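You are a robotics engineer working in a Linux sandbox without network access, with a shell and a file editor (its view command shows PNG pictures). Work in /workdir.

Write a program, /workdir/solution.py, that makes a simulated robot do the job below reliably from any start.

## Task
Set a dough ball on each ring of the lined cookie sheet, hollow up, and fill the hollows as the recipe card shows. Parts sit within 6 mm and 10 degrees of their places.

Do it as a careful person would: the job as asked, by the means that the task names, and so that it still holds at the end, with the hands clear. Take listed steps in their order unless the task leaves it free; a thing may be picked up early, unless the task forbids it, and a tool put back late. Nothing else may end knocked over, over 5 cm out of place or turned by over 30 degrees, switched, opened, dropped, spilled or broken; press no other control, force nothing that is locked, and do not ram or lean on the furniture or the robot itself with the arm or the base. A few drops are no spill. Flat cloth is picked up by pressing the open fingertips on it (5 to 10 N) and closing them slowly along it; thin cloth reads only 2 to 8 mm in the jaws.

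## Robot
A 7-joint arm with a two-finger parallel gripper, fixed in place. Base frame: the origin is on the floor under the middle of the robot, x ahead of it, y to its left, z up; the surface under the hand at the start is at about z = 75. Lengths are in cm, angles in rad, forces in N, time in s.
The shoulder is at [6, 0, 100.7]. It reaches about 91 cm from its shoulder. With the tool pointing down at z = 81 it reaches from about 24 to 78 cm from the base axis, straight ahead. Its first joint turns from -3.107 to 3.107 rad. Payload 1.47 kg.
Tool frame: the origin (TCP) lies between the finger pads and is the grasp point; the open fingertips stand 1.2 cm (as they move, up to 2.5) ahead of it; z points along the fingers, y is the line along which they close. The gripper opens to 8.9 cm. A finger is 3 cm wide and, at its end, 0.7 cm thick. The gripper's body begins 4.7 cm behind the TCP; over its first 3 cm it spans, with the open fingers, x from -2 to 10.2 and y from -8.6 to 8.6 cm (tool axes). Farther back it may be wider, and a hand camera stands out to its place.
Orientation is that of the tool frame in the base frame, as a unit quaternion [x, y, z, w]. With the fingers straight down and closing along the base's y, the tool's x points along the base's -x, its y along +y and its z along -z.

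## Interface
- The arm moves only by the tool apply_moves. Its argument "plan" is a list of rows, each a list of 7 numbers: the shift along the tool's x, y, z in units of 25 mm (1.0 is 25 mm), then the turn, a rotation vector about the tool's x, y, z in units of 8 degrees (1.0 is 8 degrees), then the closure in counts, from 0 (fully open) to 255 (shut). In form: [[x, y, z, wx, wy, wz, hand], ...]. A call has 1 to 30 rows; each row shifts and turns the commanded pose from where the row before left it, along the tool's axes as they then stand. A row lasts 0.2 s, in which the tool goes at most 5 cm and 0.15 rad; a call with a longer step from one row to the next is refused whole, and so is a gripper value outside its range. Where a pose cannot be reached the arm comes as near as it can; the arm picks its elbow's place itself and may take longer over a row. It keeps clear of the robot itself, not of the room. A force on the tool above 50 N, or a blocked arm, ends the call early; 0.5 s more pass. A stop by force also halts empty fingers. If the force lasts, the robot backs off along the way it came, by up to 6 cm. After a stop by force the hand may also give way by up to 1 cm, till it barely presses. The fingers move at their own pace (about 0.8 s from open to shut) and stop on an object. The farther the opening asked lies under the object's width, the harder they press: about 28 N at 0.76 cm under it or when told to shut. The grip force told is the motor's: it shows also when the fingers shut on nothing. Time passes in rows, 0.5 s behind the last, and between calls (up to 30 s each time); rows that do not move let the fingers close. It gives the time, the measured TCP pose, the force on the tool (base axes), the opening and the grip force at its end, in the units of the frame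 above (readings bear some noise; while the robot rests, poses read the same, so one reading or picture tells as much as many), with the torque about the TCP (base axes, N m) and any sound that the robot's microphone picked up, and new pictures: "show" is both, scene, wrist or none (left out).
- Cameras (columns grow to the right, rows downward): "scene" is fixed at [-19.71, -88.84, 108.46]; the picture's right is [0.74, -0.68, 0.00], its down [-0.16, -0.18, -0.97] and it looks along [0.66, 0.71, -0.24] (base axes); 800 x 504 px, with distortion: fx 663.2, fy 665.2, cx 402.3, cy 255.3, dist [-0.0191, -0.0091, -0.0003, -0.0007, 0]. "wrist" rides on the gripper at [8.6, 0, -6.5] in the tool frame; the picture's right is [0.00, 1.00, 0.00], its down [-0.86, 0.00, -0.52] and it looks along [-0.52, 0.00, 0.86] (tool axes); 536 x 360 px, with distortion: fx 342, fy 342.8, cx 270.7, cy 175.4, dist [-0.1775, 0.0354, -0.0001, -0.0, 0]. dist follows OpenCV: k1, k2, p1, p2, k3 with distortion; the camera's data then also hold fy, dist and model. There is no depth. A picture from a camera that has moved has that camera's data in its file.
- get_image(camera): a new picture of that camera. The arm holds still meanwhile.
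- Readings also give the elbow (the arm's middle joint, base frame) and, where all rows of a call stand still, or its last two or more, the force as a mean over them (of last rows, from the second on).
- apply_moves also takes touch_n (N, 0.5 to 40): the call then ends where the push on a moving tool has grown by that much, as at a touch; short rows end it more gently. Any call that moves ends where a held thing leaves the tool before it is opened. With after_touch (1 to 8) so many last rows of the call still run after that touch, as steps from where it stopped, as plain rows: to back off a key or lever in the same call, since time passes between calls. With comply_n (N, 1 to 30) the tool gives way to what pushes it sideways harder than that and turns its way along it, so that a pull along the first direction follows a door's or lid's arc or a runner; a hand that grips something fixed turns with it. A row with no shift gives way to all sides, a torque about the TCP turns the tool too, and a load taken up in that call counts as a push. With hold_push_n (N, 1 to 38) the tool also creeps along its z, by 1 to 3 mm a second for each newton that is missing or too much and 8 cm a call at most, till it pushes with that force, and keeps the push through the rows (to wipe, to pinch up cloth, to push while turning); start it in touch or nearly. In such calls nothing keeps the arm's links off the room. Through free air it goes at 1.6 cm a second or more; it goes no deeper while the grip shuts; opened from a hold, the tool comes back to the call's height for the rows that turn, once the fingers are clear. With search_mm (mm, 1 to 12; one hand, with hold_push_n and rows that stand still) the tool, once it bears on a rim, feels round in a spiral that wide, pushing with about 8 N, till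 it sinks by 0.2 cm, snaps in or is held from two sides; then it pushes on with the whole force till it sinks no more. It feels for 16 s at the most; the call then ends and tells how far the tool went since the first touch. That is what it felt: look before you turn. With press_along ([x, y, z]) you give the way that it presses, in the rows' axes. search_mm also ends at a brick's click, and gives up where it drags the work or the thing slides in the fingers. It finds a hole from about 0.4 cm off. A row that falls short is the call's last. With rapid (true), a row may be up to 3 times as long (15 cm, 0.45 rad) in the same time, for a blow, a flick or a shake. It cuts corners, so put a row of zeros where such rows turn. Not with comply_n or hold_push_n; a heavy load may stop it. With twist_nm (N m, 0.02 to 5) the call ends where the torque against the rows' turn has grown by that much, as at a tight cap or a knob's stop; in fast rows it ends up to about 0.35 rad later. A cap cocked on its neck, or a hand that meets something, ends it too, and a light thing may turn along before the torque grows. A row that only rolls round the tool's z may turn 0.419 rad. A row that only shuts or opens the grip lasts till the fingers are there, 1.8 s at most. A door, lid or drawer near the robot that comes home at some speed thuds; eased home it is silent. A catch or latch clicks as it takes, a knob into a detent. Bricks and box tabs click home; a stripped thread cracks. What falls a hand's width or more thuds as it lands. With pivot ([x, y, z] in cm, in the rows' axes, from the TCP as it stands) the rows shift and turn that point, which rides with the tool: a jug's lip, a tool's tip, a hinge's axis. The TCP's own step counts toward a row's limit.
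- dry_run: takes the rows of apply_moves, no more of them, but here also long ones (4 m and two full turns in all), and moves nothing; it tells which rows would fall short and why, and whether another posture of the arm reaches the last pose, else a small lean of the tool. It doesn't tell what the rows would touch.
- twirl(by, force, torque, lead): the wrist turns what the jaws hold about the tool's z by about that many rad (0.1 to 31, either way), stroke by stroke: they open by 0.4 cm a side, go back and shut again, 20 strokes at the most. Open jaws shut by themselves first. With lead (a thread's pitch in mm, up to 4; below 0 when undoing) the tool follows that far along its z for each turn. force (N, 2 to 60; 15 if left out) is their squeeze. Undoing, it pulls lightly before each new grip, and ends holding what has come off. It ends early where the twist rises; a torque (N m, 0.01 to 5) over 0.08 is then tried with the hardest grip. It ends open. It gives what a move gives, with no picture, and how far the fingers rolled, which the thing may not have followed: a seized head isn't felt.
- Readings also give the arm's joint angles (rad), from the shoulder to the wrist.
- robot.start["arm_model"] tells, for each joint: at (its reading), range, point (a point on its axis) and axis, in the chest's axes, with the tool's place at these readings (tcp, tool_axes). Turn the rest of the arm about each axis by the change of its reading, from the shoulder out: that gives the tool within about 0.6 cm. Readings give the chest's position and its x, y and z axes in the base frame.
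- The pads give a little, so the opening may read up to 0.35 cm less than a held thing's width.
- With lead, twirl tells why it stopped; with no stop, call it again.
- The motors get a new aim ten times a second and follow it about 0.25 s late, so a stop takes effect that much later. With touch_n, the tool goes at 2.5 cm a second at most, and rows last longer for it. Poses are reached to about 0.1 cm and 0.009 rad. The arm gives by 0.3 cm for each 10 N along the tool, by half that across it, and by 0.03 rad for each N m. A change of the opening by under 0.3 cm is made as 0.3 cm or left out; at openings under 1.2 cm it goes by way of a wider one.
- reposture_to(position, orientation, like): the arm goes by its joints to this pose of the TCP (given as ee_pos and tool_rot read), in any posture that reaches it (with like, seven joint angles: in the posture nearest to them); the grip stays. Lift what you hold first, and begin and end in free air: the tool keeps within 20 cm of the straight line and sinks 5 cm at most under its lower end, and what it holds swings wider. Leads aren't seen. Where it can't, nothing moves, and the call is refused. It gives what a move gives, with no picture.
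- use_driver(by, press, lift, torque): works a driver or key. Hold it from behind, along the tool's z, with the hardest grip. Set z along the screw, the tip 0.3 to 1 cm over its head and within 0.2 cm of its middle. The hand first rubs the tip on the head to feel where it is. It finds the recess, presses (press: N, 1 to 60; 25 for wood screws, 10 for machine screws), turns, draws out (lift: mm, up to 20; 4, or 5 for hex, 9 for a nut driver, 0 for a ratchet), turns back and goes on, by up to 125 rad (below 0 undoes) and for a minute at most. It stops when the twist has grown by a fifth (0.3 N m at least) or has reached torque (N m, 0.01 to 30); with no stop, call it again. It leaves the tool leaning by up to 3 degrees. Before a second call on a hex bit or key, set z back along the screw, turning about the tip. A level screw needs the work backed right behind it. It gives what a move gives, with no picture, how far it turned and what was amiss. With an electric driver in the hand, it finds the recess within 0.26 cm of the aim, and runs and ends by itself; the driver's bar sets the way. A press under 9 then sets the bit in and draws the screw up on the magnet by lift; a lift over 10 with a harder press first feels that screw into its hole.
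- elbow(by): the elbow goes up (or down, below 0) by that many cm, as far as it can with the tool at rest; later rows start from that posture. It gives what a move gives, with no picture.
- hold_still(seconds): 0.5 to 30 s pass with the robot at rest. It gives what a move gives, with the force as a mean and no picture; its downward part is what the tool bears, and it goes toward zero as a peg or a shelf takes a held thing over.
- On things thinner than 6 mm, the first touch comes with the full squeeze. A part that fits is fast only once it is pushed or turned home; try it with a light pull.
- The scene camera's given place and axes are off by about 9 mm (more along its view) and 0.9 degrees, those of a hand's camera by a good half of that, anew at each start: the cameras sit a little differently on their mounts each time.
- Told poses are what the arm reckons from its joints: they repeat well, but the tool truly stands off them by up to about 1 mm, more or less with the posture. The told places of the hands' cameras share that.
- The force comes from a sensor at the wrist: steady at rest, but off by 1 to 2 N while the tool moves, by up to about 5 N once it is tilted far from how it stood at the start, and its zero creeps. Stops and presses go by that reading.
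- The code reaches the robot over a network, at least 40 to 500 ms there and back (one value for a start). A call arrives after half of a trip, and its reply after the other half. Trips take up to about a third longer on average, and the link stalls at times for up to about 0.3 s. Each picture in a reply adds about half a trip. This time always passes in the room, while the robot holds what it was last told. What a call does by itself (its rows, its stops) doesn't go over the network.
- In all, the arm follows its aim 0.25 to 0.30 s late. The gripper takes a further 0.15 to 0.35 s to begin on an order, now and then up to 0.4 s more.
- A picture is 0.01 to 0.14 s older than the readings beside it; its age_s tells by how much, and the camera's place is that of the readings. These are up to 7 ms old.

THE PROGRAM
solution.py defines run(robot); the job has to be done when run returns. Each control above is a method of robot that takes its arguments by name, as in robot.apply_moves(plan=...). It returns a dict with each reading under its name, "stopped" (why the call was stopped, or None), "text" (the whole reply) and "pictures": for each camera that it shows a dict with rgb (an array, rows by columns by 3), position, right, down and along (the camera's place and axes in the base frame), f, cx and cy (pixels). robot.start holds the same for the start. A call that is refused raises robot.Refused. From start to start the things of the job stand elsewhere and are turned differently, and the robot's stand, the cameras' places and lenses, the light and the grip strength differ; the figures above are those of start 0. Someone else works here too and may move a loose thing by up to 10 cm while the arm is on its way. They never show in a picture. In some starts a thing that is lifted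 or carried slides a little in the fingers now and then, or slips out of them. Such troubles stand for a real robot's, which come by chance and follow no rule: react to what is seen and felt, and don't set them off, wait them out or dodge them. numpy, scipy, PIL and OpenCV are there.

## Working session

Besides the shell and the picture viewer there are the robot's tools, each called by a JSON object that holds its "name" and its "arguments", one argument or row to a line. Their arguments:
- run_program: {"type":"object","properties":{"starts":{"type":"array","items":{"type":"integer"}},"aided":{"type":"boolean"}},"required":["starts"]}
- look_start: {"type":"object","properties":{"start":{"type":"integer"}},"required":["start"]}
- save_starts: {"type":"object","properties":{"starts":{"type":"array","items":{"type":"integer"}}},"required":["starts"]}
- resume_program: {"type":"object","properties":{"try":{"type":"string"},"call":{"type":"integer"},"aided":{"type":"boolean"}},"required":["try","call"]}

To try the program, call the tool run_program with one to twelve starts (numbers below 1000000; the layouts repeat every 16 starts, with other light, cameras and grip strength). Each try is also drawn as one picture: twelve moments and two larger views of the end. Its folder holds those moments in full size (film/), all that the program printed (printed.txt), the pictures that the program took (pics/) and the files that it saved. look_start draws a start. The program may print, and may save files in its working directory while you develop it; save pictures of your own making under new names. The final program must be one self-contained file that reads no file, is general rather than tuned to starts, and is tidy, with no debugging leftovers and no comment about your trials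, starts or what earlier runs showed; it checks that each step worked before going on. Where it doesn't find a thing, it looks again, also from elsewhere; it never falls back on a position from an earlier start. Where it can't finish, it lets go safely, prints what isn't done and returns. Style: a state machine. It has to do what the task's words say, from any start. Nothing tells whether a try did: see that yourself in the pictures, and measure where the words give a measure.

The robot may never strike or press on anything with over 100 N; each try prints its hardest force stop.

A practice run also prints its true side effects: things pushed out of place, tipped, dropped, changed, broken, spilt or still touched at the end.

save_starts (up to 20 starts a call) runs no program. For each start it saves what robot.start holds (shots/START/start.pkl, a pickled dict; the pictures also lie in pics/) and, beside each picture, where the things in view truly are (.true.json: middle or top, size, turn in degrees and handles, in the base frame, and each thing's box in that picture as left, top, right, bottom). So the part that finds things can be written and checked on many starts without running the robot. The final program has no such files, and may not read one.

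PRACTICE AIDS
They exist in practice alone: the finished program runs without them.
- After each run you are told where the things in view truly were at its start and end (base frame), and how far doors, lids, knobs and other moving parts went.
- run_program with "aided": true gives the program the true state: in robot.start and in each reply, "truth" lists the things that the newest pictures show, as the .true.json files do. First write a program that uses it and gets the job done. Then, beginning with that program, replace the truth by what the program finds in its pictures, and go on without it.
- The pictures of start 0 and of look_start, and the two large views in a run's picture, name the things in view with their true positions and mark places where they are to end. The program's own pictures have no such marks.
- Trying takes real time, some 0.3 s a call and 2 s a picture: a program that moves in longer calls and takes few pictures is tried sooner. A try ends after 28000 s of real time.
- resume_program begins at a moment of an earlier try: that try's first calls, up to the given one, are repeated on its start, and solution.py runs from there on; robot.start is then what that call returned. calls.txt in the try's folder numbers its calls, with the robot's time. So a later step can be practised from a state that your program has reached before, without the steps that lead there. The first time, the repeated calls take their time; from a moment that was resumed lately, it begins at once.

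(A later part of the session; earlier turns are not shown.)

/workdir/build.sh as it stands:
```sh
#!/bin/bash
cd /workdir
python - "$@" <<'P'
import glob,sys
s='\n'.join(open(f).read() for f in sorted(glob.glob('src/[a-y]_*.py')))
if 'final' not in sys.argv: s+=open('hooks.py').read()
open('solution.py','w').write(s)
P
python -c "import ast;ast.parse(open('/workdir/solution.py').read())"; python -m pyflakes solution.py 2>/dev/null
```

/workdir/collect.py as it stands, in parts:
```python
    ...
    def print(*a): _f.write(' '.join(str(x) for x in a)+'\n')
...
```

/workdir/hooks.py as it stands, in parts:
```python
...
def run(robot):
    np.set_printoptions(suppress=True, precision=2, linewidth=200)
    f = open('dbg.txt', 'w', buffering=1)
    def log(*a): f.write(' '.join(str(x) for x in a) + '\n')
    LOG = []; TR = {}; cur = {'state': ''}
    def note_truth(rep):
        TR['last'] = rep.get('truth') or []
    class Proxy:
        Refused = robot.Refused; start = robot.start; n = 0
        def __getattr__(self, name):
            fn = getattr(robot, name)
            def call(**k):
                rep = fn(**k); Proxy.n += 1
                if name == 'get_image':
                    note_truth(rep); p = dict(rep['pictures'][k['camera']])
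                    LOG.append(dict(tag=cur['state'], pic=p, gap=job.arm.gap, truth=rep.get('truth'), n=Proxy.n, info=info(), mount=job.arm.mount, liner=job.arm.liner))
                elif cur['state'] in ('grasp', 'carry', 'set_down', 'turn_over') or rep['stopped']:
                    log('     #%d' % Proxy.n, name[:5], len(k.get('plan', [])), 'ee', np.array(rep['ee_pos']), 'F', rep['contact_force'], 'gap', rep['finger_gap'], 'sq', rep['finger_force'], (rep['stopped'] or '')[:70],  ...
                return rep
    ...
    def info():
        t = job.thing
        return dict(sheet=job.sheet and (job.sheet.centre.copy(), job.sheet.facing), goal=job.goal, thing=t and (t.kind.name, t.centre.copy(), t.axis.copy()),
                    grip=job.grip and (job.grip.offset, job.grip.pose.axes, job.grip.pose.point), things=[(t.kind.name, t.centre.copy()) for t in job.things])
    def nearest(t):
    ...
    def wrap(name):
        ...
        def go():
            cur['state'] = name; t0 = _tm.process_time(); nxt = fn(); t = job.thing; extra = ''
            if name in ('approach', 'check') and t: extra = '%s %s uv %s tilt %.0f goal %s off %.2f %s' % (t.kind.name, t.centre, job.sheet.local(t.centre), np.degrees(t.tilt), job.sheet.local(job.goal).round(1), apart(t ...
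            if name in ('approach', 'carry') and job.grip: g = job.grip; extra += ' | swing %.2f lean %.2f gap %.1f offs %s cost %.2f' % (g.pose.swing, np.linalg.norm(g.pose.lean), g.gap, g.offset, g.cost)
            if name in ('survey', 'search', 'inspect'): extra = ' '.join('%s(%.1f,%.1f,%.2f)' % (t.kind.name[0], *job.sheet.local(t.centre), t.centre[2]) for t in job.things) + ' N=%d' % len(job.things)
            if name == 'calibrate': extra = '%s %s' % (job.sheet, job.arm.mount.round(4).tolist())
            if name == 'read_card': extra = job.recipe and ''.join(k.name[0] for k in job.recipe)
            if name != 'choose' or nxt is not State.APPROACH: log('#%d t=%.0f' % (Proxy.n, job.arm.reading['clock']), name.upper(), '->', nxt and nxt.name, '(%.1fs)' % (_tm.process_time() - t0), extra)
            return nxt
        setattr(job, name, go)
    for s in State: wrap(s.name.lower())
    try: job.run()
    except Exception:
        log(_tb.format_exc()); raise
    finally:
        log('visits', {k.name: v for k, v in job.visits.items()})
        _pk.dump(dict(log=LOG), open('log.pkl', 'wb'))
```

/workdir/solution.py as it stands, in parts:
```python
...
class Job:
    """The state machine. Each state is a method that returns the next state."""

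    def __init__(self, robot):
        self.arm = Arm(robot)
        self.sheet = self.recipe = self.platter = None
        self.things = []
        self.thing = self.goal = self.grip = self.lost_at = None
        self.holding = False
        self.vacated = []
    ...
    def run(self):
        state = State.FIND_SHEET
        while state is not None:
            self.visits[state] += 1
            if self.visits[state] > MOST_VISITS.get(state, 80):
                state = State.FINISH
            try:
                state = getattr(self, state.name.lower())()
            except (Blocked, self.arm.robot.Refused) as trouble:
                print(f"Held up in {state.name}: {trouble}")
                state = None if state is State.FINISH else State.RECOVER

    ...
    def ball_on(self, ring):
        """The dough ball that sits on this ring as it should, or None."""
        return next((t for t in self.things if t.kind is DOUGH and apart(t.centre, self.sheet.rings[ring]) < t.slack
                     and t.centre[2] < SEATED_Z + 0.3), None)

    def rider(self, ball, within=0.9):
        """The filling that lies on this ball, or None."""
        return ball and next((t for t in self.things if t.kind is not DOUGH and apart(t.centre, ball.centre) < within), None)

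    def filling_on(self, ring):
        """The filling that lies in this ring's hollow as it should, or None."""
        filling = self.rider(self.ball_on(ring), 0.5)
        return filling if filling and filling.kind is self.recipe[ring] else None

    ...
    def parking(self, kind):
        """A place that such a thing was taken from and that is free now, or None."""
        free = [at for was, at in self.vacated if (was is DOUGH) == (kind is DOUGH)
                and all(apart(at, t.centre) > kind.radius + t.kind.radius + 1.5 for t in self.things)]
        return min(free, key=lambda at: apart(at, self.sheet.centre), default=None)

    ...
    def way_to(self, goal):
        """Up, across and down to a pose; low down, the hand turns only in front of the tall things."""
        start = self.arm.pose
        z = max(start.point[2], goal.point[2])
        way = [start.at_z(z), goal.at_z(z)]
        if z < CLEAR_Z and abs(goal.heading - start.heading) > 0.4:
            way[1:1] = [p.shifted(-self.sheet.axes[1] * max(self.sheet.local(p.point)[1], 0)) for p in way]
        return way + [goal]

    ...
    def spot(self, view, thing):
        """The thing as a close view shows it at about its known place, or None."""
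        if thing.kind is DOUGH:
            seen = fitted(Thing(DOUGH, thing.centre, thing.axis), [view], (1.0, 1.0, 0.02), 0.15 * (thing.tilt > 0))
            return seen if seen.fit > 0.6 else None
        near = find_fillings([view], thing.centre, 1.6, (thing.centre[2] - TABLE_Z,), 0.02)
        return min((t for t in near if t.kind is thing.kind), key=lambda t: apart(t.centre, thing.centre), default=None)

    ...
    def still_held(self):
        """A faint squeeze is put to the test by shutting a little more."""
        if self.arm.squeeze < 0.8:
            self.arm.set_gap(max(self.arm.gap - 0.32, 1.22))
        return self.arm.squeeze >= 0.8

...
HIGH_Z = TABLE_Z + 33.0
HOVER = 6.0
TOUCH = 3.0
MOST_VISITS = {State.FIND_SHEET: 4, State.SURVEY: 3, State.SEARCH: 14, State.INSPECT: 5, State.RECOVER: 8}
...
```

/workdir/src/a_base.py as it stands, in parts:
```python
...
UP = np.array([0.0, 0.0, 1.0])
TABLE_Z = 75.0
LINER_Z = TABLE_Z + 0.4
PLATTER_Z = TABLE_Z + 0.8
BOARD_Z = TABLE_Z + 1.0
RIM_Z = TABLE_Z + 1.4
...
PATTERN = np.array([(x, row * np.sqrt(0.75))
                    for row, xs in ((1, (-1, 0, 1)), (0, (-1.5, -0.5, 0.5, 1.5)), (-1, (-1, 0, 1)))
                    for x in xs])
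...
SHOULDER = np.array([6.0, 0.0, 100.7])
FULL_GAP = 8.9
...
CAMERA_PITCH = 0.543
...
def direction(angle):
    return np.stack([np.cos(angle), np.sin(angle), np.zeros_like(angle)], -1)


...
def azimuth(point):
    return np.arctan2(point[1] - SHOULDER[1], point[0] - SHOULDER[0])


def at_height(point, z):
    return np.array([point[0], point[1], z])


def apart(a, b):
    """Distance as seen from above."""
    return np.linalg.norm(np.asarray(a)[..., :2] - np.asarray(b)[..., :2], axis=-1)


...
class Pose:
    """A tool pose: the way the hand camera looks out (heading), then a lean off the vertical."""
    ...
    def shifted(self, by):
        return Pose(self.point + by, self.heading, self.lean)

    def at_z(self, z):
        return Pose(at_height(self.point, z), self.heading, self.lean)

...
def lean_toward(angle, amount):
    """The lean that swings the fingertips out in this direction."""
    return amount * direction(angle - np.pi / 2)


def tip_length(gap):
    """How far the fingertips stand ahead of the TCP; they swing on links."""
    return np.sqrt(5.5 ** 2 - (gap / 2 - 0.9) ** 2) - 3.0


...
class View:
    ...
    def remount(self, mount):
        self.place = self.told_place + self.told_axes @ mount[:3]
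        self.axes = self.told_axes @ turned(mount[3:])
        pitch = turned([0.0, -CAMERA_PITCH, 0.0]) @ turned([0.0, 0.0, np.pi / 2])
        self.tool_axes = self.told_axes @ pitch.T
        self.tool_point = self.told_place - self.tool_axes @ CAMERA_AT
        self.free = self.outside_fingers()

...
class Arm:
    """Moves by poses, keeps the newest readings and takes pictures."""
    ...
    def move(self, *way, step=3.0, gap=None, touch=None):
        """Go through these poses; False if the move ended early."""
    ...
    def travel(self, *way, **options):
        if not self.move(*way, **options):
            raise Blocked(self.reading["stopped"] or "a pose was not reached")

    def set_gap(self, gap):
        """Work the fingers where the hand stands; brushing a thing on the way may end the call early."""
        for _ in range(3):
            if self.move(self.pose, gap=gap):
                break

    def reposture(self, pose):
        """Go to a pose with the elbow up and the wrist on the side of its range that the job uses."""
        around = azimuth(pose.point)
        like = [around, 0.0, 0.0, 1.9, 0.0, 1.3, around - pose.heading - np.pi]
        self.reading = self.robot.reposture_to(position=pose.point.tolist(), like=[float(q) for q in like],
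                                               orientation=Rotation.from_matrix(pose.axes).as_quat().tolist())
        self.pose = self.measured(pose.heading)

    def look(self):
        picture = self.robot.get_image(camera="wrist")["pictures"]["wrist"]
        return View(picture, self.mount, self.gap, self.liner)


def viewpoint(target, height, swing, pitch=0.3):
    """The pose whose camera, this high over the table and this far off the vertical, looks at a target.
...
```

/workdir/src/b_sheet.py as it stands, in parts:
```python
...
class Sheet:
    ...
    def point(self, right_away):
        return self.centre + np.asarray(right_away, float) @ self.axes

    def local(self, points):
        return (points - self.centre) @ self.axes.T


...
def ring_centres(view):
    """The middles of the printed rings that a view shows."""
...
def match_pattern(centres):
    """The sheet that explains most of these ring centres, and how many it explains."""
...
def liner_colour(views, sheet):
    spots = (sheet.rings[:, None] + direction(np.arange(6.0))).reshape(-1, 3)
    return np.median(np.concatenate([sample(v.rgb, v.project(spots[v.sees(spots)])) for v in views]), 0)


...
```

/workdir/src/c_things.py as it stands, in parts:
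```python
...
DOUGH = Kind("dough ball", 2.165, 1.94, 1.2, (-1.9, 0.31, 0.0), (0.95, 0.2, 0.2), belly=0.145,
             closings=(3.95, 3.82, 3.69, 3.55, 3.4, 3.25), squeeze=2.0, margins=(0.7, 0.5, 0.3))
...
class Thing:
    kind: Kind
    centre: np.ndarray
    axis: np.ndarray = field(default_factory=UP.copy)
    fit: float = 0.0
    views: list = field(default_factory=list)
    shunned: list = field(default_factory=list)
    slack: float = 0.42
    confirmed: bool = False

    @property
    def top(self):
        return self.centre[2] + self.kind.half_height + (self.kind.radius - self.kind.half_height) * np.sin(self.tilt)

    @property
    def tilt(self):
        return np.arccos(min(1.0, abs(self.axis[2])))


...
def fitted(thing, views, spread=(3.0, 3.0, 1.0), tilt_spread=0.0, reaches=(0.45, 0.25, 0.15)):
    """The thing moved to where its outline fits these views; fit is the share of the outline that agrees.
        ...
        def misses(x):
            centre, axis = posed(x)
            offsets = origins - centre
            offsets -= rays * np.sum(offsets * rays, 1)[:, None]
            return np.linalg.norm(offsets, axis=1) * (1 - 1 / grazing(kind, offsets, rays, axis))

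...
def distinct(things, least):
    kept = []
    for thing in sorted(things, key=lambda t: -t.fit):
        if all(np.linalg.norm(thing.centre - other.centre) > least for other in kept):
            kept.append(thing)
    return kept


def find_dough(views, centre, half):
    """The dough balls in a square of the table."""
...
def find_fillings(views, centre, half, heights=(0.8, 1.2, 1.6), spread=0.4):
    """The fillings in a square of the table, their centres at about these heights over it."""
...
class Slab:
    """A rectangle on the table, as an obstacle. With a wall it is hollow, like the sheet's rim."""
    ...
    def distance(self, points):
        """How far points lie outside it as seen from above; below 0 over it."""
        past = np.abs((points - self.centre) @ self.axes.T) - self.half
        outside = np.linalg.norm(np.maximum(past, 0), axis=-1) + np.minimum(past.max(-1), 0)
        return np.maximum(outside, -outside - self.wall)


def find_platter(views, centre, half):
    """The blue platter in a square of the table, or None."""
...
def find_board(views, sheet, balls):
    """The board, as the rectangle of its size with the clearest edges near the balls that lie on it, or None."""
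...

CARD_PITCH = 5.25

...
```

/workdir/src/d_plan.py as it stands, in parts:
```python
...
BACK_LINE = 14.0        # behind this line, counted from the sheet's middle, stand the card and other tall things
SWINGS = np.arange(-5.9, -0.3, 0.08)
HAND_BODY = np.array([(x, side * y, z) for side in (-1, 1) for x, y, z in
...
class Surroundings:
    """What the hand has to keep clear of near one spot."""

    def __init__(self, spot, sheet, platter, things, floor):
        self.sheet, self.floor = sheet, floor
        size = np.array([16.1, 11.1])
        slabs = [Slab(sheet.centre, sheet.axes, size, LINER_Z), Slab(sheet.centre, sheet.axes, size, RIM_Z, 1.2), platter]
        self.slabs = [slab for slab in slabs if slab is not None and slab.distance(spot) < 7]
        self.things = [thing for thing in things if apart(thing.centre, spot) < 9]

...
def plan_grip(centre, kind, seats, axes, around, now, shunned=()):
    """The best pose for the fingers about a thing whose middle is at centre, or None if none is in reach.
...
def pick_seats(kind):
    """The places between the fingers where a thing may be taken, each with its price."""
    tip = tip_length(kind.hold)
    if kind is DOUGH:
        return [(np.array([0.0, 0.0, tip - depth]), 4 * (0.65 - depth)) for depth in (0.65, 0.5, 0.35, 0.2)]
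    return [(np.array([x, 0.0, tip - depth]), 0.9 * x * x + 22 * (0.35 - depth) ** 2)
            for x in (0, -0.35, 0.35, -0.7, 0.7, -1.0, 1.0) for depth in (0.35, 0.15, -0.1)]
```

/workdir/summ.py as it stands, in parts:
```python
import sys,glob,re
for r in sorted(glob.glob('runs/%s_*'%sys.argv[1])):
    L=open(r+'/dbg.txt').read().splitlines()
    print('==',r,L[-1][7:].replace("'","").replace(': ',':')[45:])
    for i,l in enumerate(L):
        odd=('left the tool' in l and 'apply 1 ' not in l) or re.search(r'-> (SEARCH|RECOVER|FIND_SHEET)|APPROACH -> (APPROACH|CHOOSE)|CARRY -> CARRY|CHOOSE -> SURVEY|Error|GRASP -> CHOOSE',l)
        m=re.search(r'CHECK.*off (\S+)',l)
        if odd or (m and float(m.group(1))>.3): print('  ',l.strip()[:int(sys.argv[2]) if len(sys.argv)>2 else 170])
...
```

View /workdir/v/a.png

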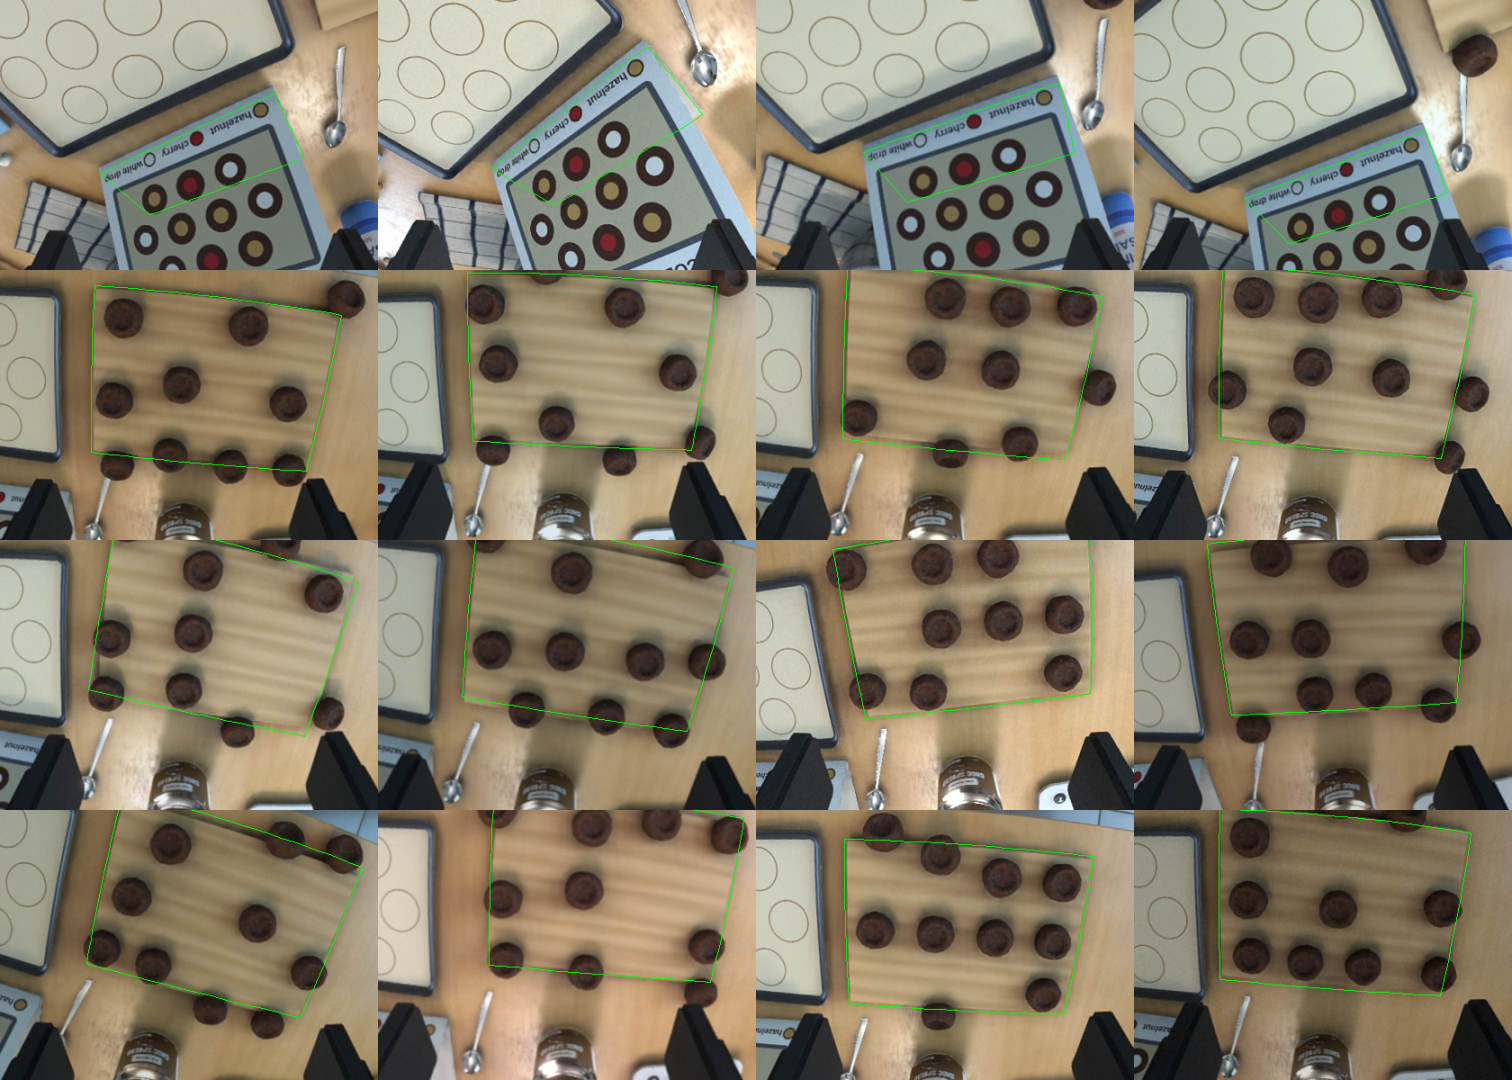

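```bash
cd /workdir && sed -i 's/CARD_PITCH = 5.25/CARD_PITCH = 5.1/' src/c_things.py && python - <<'E'
d=open('src/d_plan.py').read()
d=d.replace("def __init__(self, spot, sheet, platter, things, floor):","def __init__(self, spot, sheet, slabs, things, floor):")
d=d.replace("slabs = [Slab(sheet.centre, sheet.axes, size, LINER_Z), Slab(sheet.centre, sheet.axes, size, RIM_Z, 1.2), platter]","slabs = [Slab(sheet.centre, sheet.axes, size, LINER_Z), Slab(sheet.centre, sheet.axes, size, RIM_Z, 1.2), *slabs]")
d=d.replace("22 * (0.35 - depth) ** 2)","12 * (0.45 - depth) ** 2)").replace("for depth in (0.35, 0.15, -0.1)]","for depth in (0.45, 0.3, 0.15, -0.1)]")
open('src/d_plan.py','w').write(d)
E
cat > src/e_job.py <<'E'

# ---------------------------------------------------------------- what lies on the table

RINGS = range(len(PATTERN))
SEATED_Z = LINER_Z + DOUGH.half_height
RIDE = 1.4              # from a ball's middle up to that of the filling in its hollow
MOST_MISSES = 6


class Table:
    """What is known of the table, and which thing should go where next."""

    def __init__(self, sheet):
        self.sheet = sheet
        self.recipe = self.card = self.platter = self.board = None
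        self.things = []
        self.vacated = []

    @property
    def balls(self):
        return [t for t in self.things if t.kind is DOUGH]

    def on_sheet(self, thing):
        return np.all(np.abs(self.sheet.local(thing.centre)) < (15.2, 10.2))

    def ball_on(self, ring):
        """The dough ball that sits on this ring as it should, or None."""
        return next((t for t in self.balls if apart(t.centre, self.sheet.rings[ring]) < t.slack
                     and t.centre[2] < SEATED_Z + 0.3), None)

    def rider(self, ball, within=1.8):
        """The filling that lies on this ball, or None."""
        return ball and next((t for t in self.things if t.kind is not DOUGH and apart(t.centre, ball.centre) < within), None)

    def filling_on(self, ring):
        """The filling that lies in this ring's hollow as it should, or None."""
        filling = self.rider(self.ball_on(ring), 0.45)
        if filling and filling.kind is self.recipe[ring] and apart(filling.centre, self.sheet.rings[ring]) < 0.48:
            return filling
        return None

    def hollow(self, ring):
        return at_height((2 * self.ball_on(ring).centre + self.sheet.rings[ring]) / 3, SEATED_Z + RIDE)

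    def resting_heights(self, thing):
        """The heights that a thing's middle could have here, lying flat."""
        if thing.kind is not DOUGH:
            under = [ball.centre[2] + RIDE for ball in self.balls if apart(ball.centre, thing.centre) < 1.8]
            if under:
                return under
        grounds = [LINER_Z]
        if not self.on_sheet(thing):
            edges = [(slab.distance(thing.centre), slab.top) for slab in (self.platter, self.board) if slab]
            grounds = [top for edge, top in edges if edge < 0.6] + [TABLE_Z] * all(edge > 0.1 for edge, _ in edges)
            grounds += [BOARD_Z] * (self.board is None) + [PLATTER_Z] * (self.platter is None)
        return [z + min(thing.kind.half_height, 0.8 if thing.kind is not DOUGH else np.inf) for z in grounds]

    def settle(self, thing):
        """Fit a thing anew as lying flat, where its height says that it does; False if it cannot be real."""
        z = min(self.resting_heights(thing), key=lambda z: abs(z - thing.centre[2]))
        off = abs(z - thing.centre[2])
        if off < 0.2 and thing.tilt < 0.6 if thing.kind is DOUGH else off < 0.75:
            flat = fitted(Thing(thing.kind, at_height(thing.centre, z)), thing.views, (1.0, 1.0, 0.005), reaches=(0.25, 0.15))
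            thing.centre, thing.axis = flat.centre, UP
            return True
        return self.sheet.local(thing.centre)[1] < BACK_LINE - 2

    def update(self, views, right_away, half):
        """Note anew what lies in a square of the table."""
        centre, reach = self.sheet.point(right_away), half * np.abs(self.sheet.axes[0]).sum()

        def inside(thing):
            return np.abs(self.sheet.local(thing.centre) - right_away).max() < half

        balls = find_dough(views, centre, reach)
        riders = [t for ball in balls for t in find_fillings(views, ball.centre, 1.5, (ball.centre[2] + RIDE - TABLE_Z,))]
        fillings = distinct(riders + find_fillings(views, centre, reach), 1.2)
        self.platter = find_platter(views, centre, 26) or self.platter
        self.board = self.board or find_board(views, self.sheet, balls)
        before, self.things = self.things, [t for t in self.things if not inside(t)]
        for thing in balls + fillings:
            if inside(thing) and self.card.distance(thing.centre) > 0.3 and self.settle(thing):
                for old in before:
                    if old.kind is thing.kind and apart(old.centre, thing.centre) < thing.kind.radius:
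                        thing.misses, thing.confirmed = old.misses, old.doubted
                        self.things = [t for t in self.things if t is not old]
                self.things.append(thing)

    def follow(self, sheet):
        """Take a new place for the sheet, and move what lies on it along."""
        for thing in filter(self.on_sheet, self.things):
            thing.centre = at_height(sheet.point(self.sheet.local(thing.centre)), thing.centre[2])
        self.sheet = sheet

    def surroundings(self, spot, thing, floor=TABLE_Z):
        return Surroundings(spot, self.sheet, (self.platter, self.board, self.card),
                            [t for t in self.things if t is not thing], floor)

    def plan_pick(self, thing, now):
        on_board = thing.kind is DOUGH and thing.centre[2] > TABLE_Z + 1.38 and not self.on_sheet(thing)
        around = self.surroundings(thing.centre, thing, BOARD_Z if on_board else TABLE_Z)
        return plan_grip(thing.centre, thing.kind, pick_seats(thing.kind), None, around, now, thing.misses)

    def plan_place(self, thing, grip, goal, now):
        axes = (grip.pose.axes.T @ thing.axis, UP) if thing.kind is DOUGH else None
        if goal[2] > SEATED_Z + DOUGH.half_height:
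            fingertips_below = tip_length(thing.kind.hold) - grip.offset[2]
            goal = at_height(goal, max(goal[2], SEATED_Z + DOUGH.half_height + fingertips_below))
        return plan_grip(goal, thing.kind, [(grip.offset, 0.0)], axes, self.surroundings(goal, thing), now)

    def parking(self, kind):
        """A place that such a thing was taken from and that is free now, or None."""
        free = [at for was, at in self.vacated if (was is DOUGH) == (kind is DOUGH)
                and all(apart(at, t.centre) > kind.radius + t.kind.radius + 1.5 for t in self.things)]
        return min(free, key=lambda at: apart(at, self.sheet.point((0, -4))), default=None)

    def reluctance(self, thing):
        """Things that were missed before, or that lie among the tall things, come last."""
        return 20 * len(thing.misses) + 100 * (self.sheet.local(thing.centre)[1] > BACK_LINE - 1)

    def next_move(self, now):
        """The next thing to move and the place for its middle; either is None if it is not known."""
        balls = [t for t in self.balls if t not in map(self.ball_on, RINGS) and len(t.misses) < MOST_MISSES]
        settled = [*map(self.filling_on, RINGS), *(self.rider(ball, 0.9) for ball in balls)]
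        fillings = [t for t in self.things if t.kind is not DOUGH and t not in settled and len(t.misses) < MOST_MISSES]
        bare = [ring for ring in RINGS if not self.ball_on(ring)]
        empty = [ring for ring in RINGS if ring not in bare and not self.rider(self.ball_on(ring))]
        for stray in filter(self.on_sheet, fillings):
            return self.clear_stray(stray, empty, now)
        return self.next_ball(balls, bare) if bare else self.next_filling(fillings, empty)

    def next_ball(self, balls, bare):
        """The nearest ball, for the ring it almost sits on, or else for the farthest, so as to pass over no ball."""
        if not balls:
            return None, None
        rings = self.sheet.rings
        ball = min(balls, key=lambda t: apart(t.centre, rings[bare]).min() + self.reluctance(t))
        rider = self.rider(ball)
        bare = [ring for ring in bare if rider and self.recipe[ring] is rider.kind] or bare
        gaps = apart(ball.centre, rings[bare])
        return ball, at_height(rings[bare[gaps.argmin() if self.on_sheet(ball) else gaps.argmax()]], SEATED_Z)

    def next_filling(self, fillings, empty):
        """A filling for the empty hollow that is nearest to them all, so as to pass over no other empty one."""
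        pairs = [(t, ring) for t in fillings for ring in empty if t.kind is self.recipe[ring]]
        if not pairs:
            return None, None
        middle = np.mean([t.centre for t in fillings], 0)
        thing, ring = min(pairs, key=lambda p: apart(self.sheet.rings[p[1]], middle) - p[0].fit + self.reluctance(p[0]))
        return thing, self.hollow(ring)

    def clear_stray(self, stray, empty, now):
        """Take a filling off the liner or out of a wrong place on a ball, first moving a ball that hems it in."""
        grip = self.plan_pick(stray, now)
        near = [ball for ball in self.balls if 1.8 < apart(ball.centre, stray.centre) < 5.5]
        if near and (grip is None or grip.room < 0.15 or grip.cost > 4.5):
            return min(near, key=lambda t: apart(t.centre, stray.centre)), self.parking(DOUGH)
        own = [ring for ring in RINGS if self.rider(self.ball_on(ring)) is stray]
        rings = [ring for ring in own + empty if self.recipe[ring] is stray.kind]
        if not rings:
            return stray, self.parking(stray.kind)
        return stray, self.hollow(min(rings, key=lambda ring: apart(self.sheet.rings[ring], stray.centre)))

    def not_done(self):
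        return [f"ring {ring + 1} lacks its {self.recipe[ring].name if self.ball_on(ring) else 'dough ball'}"
                for ring in RINGS if not self.filling_on(ring)]


# ---------------------------------------------------------------- the job

CARRY_Z = TABLE_Z + 7.3
CLEAR_Z = TABLE_Z + 18.0
HIGH_Z = TABLE_Z + 33.0
TOUCH = 3.0

# Viewpoints: where to look (to the right and away, from the middle), the camera's height, its swing and pitch.
CALIBRATION_VIEWS = ((((0, 0), 36, -0.35), ((0, -2), 32, -1.9)),
                     (((0, -6), 15, -3.0, CAMERA_PITCH), ((-6, -3), 15, -2.0, CAMERA_PITCH),
                      ((7, -3), 15, -1.2, CAMERA_PITCH), ((0, 0), 15, -0.25, CAMERA_PITCH)))
SCAN_VIEWS = (((0, -3), 34, -0.3), ((-7, 0), 27, -1.3), ((7, 0), 27, -1.8), ((0, 3), 32, -3.0), ((6, 0), 27, -4.6))


class State(Enum):
    FIND_SHEET = auto()
    CALIBRATE = auto()
    READ_CARD = auto()
    SURVEY = auto()
    CHOOSE = auto()
    APPROACH = auto()
    GRASP = auto()
    CARRY = auto()
    SET_DOWN = auto()
    CHECK = auto()
    SEARCH = auto()
    INSPECT = auto()
    RECOVER = auto()
    FINISH = auto()


MOST_VISITS = {State.FIND_SHEET: 4, State.READ_CARD: 3, State.SURVEY: 4, State.SEARCH: 30, State.INSPECT: 6, State.RECOVER: 8}


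class Job:
    """The state machine. Each state is a method that returns the next state."""

    def __init__(self, robot):
        self.arm = Arm(robot)
        self.table = None
        self.thing = self.goal = self.grip = self.place = None
        self.holding = self.inspected = False
        self.held_up_in = None
        self.visits = dict.fromkeys(State, 0)

    def run(self):
        state = State.FIND_SHEET
        while state is not None:
            self.visits[state] += 1
            if self.visits[state] > MOST_VISITS.get(state, 100):
                state = State.FINISH
            try:
                state = getattr(self, state.name.lower())()
            except (Blocked, self.arm.robot.Refused) as trouble:
                print(f"Held up in {state.name}: {trouble}")
                if state is not State.RECOVER:
                    self.held_up_in = state
                state = None if state is State.FINISH else State.RECOVER

    # Moving and looking

    def way_to(self, goal):
        """Up, across and down to a pose; low down, the hand turns only in front of the tall things."""
        start = self.arm.pose
        z = max(start.point[2], goal.point[2])
        way = [start.at_z(z), goal.at_z(z)]
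        if self.table and z < CLEAR_Z and abs(goal.heading - start.heading) > 0.4:
            sheet = self.table.sheet
            way[1:1] = [pose.shifted(-sheet.axes[1] * max(sheet.local(pose.point)[1], 0)) for pose in way]
        return way + [goal]

    def view_from(self, pose):
        self.arm.travel(*self.way_to(pose), gap=None if self.holding else FULL_GAP)
        return self.arm.look()

    def scan(self, right_away, half):
        table = self.table
        table.update([self.view_from(viewpoint(table.sheet.point(np.add(right_away, shift)), height, swing))
                      for shift, height, swing in SCAN_VIEWS], right_away, half)

    def spot(self, view, thing):
        """The thing as a close view shows it at about its known place, or None."""
        if thing.kind is DOUGH:
            seen = fitted(Thing(DOUGH, thing.centre, thing.axis), [view], (1.0, 1.0, 0.02), 0.15 * (thing.tilt > 0))
            return seen if seen.fit > 0.6 else None
        near = find_fillings([view], thing.centre, 1.2, (thing.centre[2] - TABLE_Z,), 0.02)
        return min((t for t in near if t.kind is thing.kind), key=lambda t: apart(t.centre, thing.centre), default=None)

    def lose(self, where):
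        self.holding = False
        self.thing.centre, self.thing.doubted = at_height(where, self.thing.centre[2]), True
        return State.SEARCH

    def take_hold(self, kind):
        """Shut the fingers bit by bit till they press just firmly enough; False if they find nothing."""
        for gap in kind.closings:
            if self.arm.gap < gap + 0.35:
                self.arm.set_gap(gap + 0.5)      # the fingers make no small steps
            self.arm.set_gap(gap)
            if self.arm.squeeze > kind.squeeze:
                break
        return self.arm.squeeze > 1.2

    def still_held(self):
        """A faint squeeze is put to the test by shutting a little more."""
        if self.arm.squeeze < 0.8:
            self.arm.set_gap(max(self.arm.gap - 0.32, 1.22))
        return self.arm.squeeze >= 0.8

    # The states

    def find_sheet(self):
        arm = self.arm
        arm.travel(arm.pose.at_z(max(arm.pose.point[2], HIGH_Z)))
        arm.reposture(viewpoint(SHOULDER + 43 * direction(0.0), 42, -0.35))
        for reach, bearing in product((43, 55), (0.0, 0.6, -0.6, 1.2, -1.2)):
            sheet, count = match_pattern(ring_centres(self.view_from(viewpoint(SHOULDER + reach * direction(bearing), 42, -0.35))))
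            if count > 3.5:
                sheet, count = match_pattern(ring_centres(self.view_from(viewpoint(sheet.centre, 36, -0.35))))
            if count > 7.5:
                self.table = Table(sheet)
                return State.CALIBRATE
        return State.FINISH

    def calibrate(self):
        arm, table, views = self.arm, self.table, []
        for group in CALIBRATION_VIEWS:
            views += [self.view_from(viewpoint(table.sheet.point(at), *how)) for at, *how in group]
            sheet, mount, slack = calibrate(views, table.sheet, arm.mount)
            if slack > 2.5:
                return State.FIND_SHEET
            table.sheet, arm.mount = sheet, mount
        for view in views:
            view.remount(arm.mount)
        arm.liner = liner_colour(views[:2], table.sheet)
        return State.READ_CARD

    def read_card(self):
        table = self.table
        for aside, back, z in product((0, -8, 8), (20, 26), (100, 96)):
            target = table.sheet.point((aside, 19))
            heading = min(table.sheet.facing, azimuth(target) - 0.3)
            pose = Pose(at_height(target - direction(heading) * back, z), heading, lean_toward(heading, 0.42))
            reading = read_card(self.view_from(pose), table.sheet)
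            if reading:
                table.recipe, table.card = reading
                return State.SURVEY
        return State.FINISH

    def survey(self):
        first = self.visits[State.SURVEY] <= 2
        for right in (-34, 0, 32) if first else (-48, -22, 4, 30, 52):
            self.scan((right, -3 if first else 2), 18 if first else 20)
        return State.CHOOSE

    def search(self):
        right, away = self.table.sheet.local(self.thing.centre)
        self.scan((right, min(away, 6)), 15)
        return State.CHOOSE

    def choose(self):
        if not self.table.not_done():
            return State.FINISH if self.inspected else State.INSPECT
        self.inspected = False
        self.thing, self.goal = self.table.next_move(self.arm.pose)
        return State.SURVEY if self.thing is None or self.goal is None else State.APPROACH

    def approach(self):
        arm, thing = self.arm, self.thing
        self.grip = self.table.plan_pick(thing, arm.pose)
        if self.grip is None:
            thing.misses.append(arm.pose.heading)
            return State.CHOOSE
        arm.travel(*self.way_to(self.grip.pose.shifted(HOVER * UP)), gap=self.grip.gap + 0.8)
        view = arm.look()
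        seen = self.spot(view, thing)
        if seen is None or apart(seen.centre, thing.centre) > (0.6 if thing.kind is DOUGH else 0.9):
            return State.GRASP if thing.confirmed else self.lose(thing.centre)
        if thing.kind is not DOUGH:
            seen = fitted(thing, thing.views + [view], (1.0, 1.0, 0.01), reaches=(0.3, 0.2))
        thing.centre = seen.centre
        self.grip = self.table.plan_pick(thing, arm.pose) or self.grip
        return State.GRASP

    def grasp(self):
        arm, grip, thing = self.arm, self.grip, self.thing
        hover = grip.pose.shifted(HOVER * UP)
        thing.confirmed = False
        arm.travel(*self.way_to(hover), grip.pose.shifted(3.2 * UP), step=1.5, gap=grip.gap)
        around = arm.move(grip.pose, step=0.2, touch=TOUCH)
        if not around:
            # The fingertips met something: take the thing from just above that, if they still reach its middle.
            stretch = tip_length(thing.kind.hold) - tip_length(grip.gap)
            short = arm.pose.point[2] + stretch + 0.1 - grip.pose.point[2]
            around = tip_length(thing.kind.hold) - grip.offset[2] - short > 0.1
            if around:
                arm.travel(grip.pose.shifted(short * UP))
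                grip.offset = grip.offset + short * UP
        if around:
            self.holding = self.take_hold(thing.kind)
            if self.holding:
                if thing.tilt == 0 and not self.table.on_sheet(thing) and thing.centre[2] > PLATTER_Z + 0.5:
                    self.table.vacated.append((thing.kind, thing.centre))
                return State.CARRY
            arm.set_gap(grip.gap)
        thing.misses.append(grip.pose.heading)
        arm.travel(hover, step=1.0)
        return self.lose(thing.centre)

    def carry(self):
        arm, table, thing, grip = self.arm, self.table, self.thing, self.grip
        self.place = table.plan_place(thing, grip, self.goal, arm.pose)
        z = max(CARRY_Z, grip.pose.point[2] + 1.5)
        arrived = arm.move(arm.pose.at_z(z), step=0.6)
        if arrived and self.still_held():
            arrived = arm.move(*self.way_to(self.place.pose.at_z(z)), step=2.0)
        if not self.still_held():
            return self.lose(arm.pose.point)
        if not arrived:
            return State.CARRY
        view = arm.look()
        expected = view.tool_point + view.tool_axes @ grip.offset
        held = fitted(Thing(thing.kind, expected), [view], (1.0, 1.0, 0.02), 0.5 * (thing.kind is DOUGH))
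        slid = (held.centre - expected) @ view.tool_axes[:, 0]
        if held.fit > 0.7 and abs(slid) > 0.35:
            self.place.pose = self.place.pose.shifted(-0.7 * slid * self.place.pose.axes[:, 0])
        return State.SET_DOWN

    def set_down(self):
        arm, place, thing = self.arm, self.place, self.thing
        arm.travel(place.pose.at_z(arm.pose.point[2]))
        if arm.move(place.pose.shifted(1.0 * UP), step=0.3, touch=TOUCH):
            arm.move(place.pose, step=0.1, touch=TOUCH)
        arm.set_gap(place.gap)
        self.holding = False
        rider = self.table.rider(thing) if thing.kind is DOUGH else None
        if rider:
            rider.centre, rider.views = self.goal + RIDE * UP, []
        thing.centre, thing.axis, thing.misses, thing.views = self.goal, UP, [], []
        arm.travel(arm.pose.shifted(2.5 * UP), step=0.7)
        return State.CHECK

    def check(self):
        arm, thing = self.arm, self.thing
        arm.travel(Pose(thing.centre + (2.0 + HOVER) * UP, arm.pose.heading), gap=7.0)
        seen = self.spot(arm.look(), thing)
        if seen is None:
            return self.lose(thing.centre)
        thing.centre, thing.views, thing.slack = seen.centre, seen.views, 0.3
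        return State.CHOOSE

    def inspect(self):
        self.scan((0, 0), 16)
        self.inspected = True
        return State.CHOOSE

    def recover(self):
        arm = self.arm
        arm.move(arm.pose.shifted(4.0 * UP), step=0.5)
        if self.holding:
            return State.CARRY
        arm.move(arm.pose.at_z(max(arm.pose.point[2], HIGH_Z)))
        arm.reposture(viewpoint(SHOULDER + 43 * direction(azimuth(arm.pose.point)), 42, -1.5))
        if self.held_up_in in (State.APPROACH, State.GRASP, State.SET_DOWN, State.CHECK):
            self.thing.misses.append(self.grip.pose.heading)
            return self.lose(self.thing.centre)
        return self.held_up_in

    def finish(self):
        arm, table = self.arm, self.table
        lacking = table.not_done() if table and table.recipe else ["the sheet or the card was not found"]
        for line in lacking:
            print(f"Not done: {line}.")
        if self.holding:
            arm.move(*self.way_to(self.grip.pose.shifted(3.0 * UP)))
            arm.move(self.grip.pose, step=0.2, touch=TOUCH)
            arm.set_gap(self.grip.gap)
        arm.move(arm.pose.at_z(max(arm.pose.point[2], CLEAR_Z + 5)))


def run(robot):
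    Job(robot).run()
E
python - <<'E'
s=open('/workdir/src/c_things.py').read()
s=s.replace("    shunned: list =","    misses: list =").replace("    confirmed: bool = False\n","    doubted: bool = False\n    confirmed: bool = False\n")
open('/workdir/src/c_things.py','w').write(s)
d=open('/workdir/src/d_plan.py').read()
d=d.replace("SWINGS =","HOVER = 6.0\nSWINGS =")
open('/workdir/src/d_plan.py','w').write(d)
h=open('/workdir/hooks.py').read()
h=h.replace("job.sheet and (job.sheet.centre.copy(), job.sheet.facing)","job.table and (job.table.sheet.centre.copy(), job.table.sheet.facing)").replace("for t in job.things])","for t in (job.table.things if job.table else [])])")
h=h.replace("job.sheet","job.table.sheet").replace("job.things","job.table.things").replace("job.recipe","job.table.recipe")
h=h.replace("if name in ('approach', 'carry') and job.grip: g = job.grip;","if name in ('approach', 'carry') and job.grip: g = job.grip if name == 'approach' else job.place;")
h=h.replace("Proxy.n += 1\n","Proxy.n += 1\n                if rep.get('elbow'): EL.append((round(rep['elbow'][2], 1), Proxy.n, rep.get('joint angles')))\n                if name != 'get_image' and job.thing: SQ[job.thing.kind.name] = max(SQ.get(job.thing.kind.name, 0), rep['finger_force'])\n")
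h=h.replace("LOG = []; TR","LOG = []; EL = []; SQ = {}; TR").replace("        log('visits',","        log('elbow', min(EL), 'squeeze', SQ)\n        log('visits',")
open('/workdir/hooks.py','w').write(h)
E
sed -i "s/print('==',r,L\[-1\]\[7:\].*/print('==',r,L[-2],' '.join(re.findall(r'(?:SURVEY|GRASP|SEARCH|INSPECT|RECOVER).: \\\\d+',L[-1])).replace(\"': \",':'))/" summ.py; ./build.sh; python summ.py 007 | head -2
```

```text
== runs/007_start1 #358 t=758 FINISH -> None (0.0s)  SURVEY:1 GRASP:20 SEARCH:0 INSPECT:1 RECOVER:0
   #238 t=504 APPROACH -> APPROACH (0.4s) hazelnut [69.57  4.8  75.8 ] uv [31.32  4.19] tilt 0 goal [3.7 0. ] off 27.92  | swing -5.59 lean 0.00 gap 3.0 offs [0.7  0.   2.15
```

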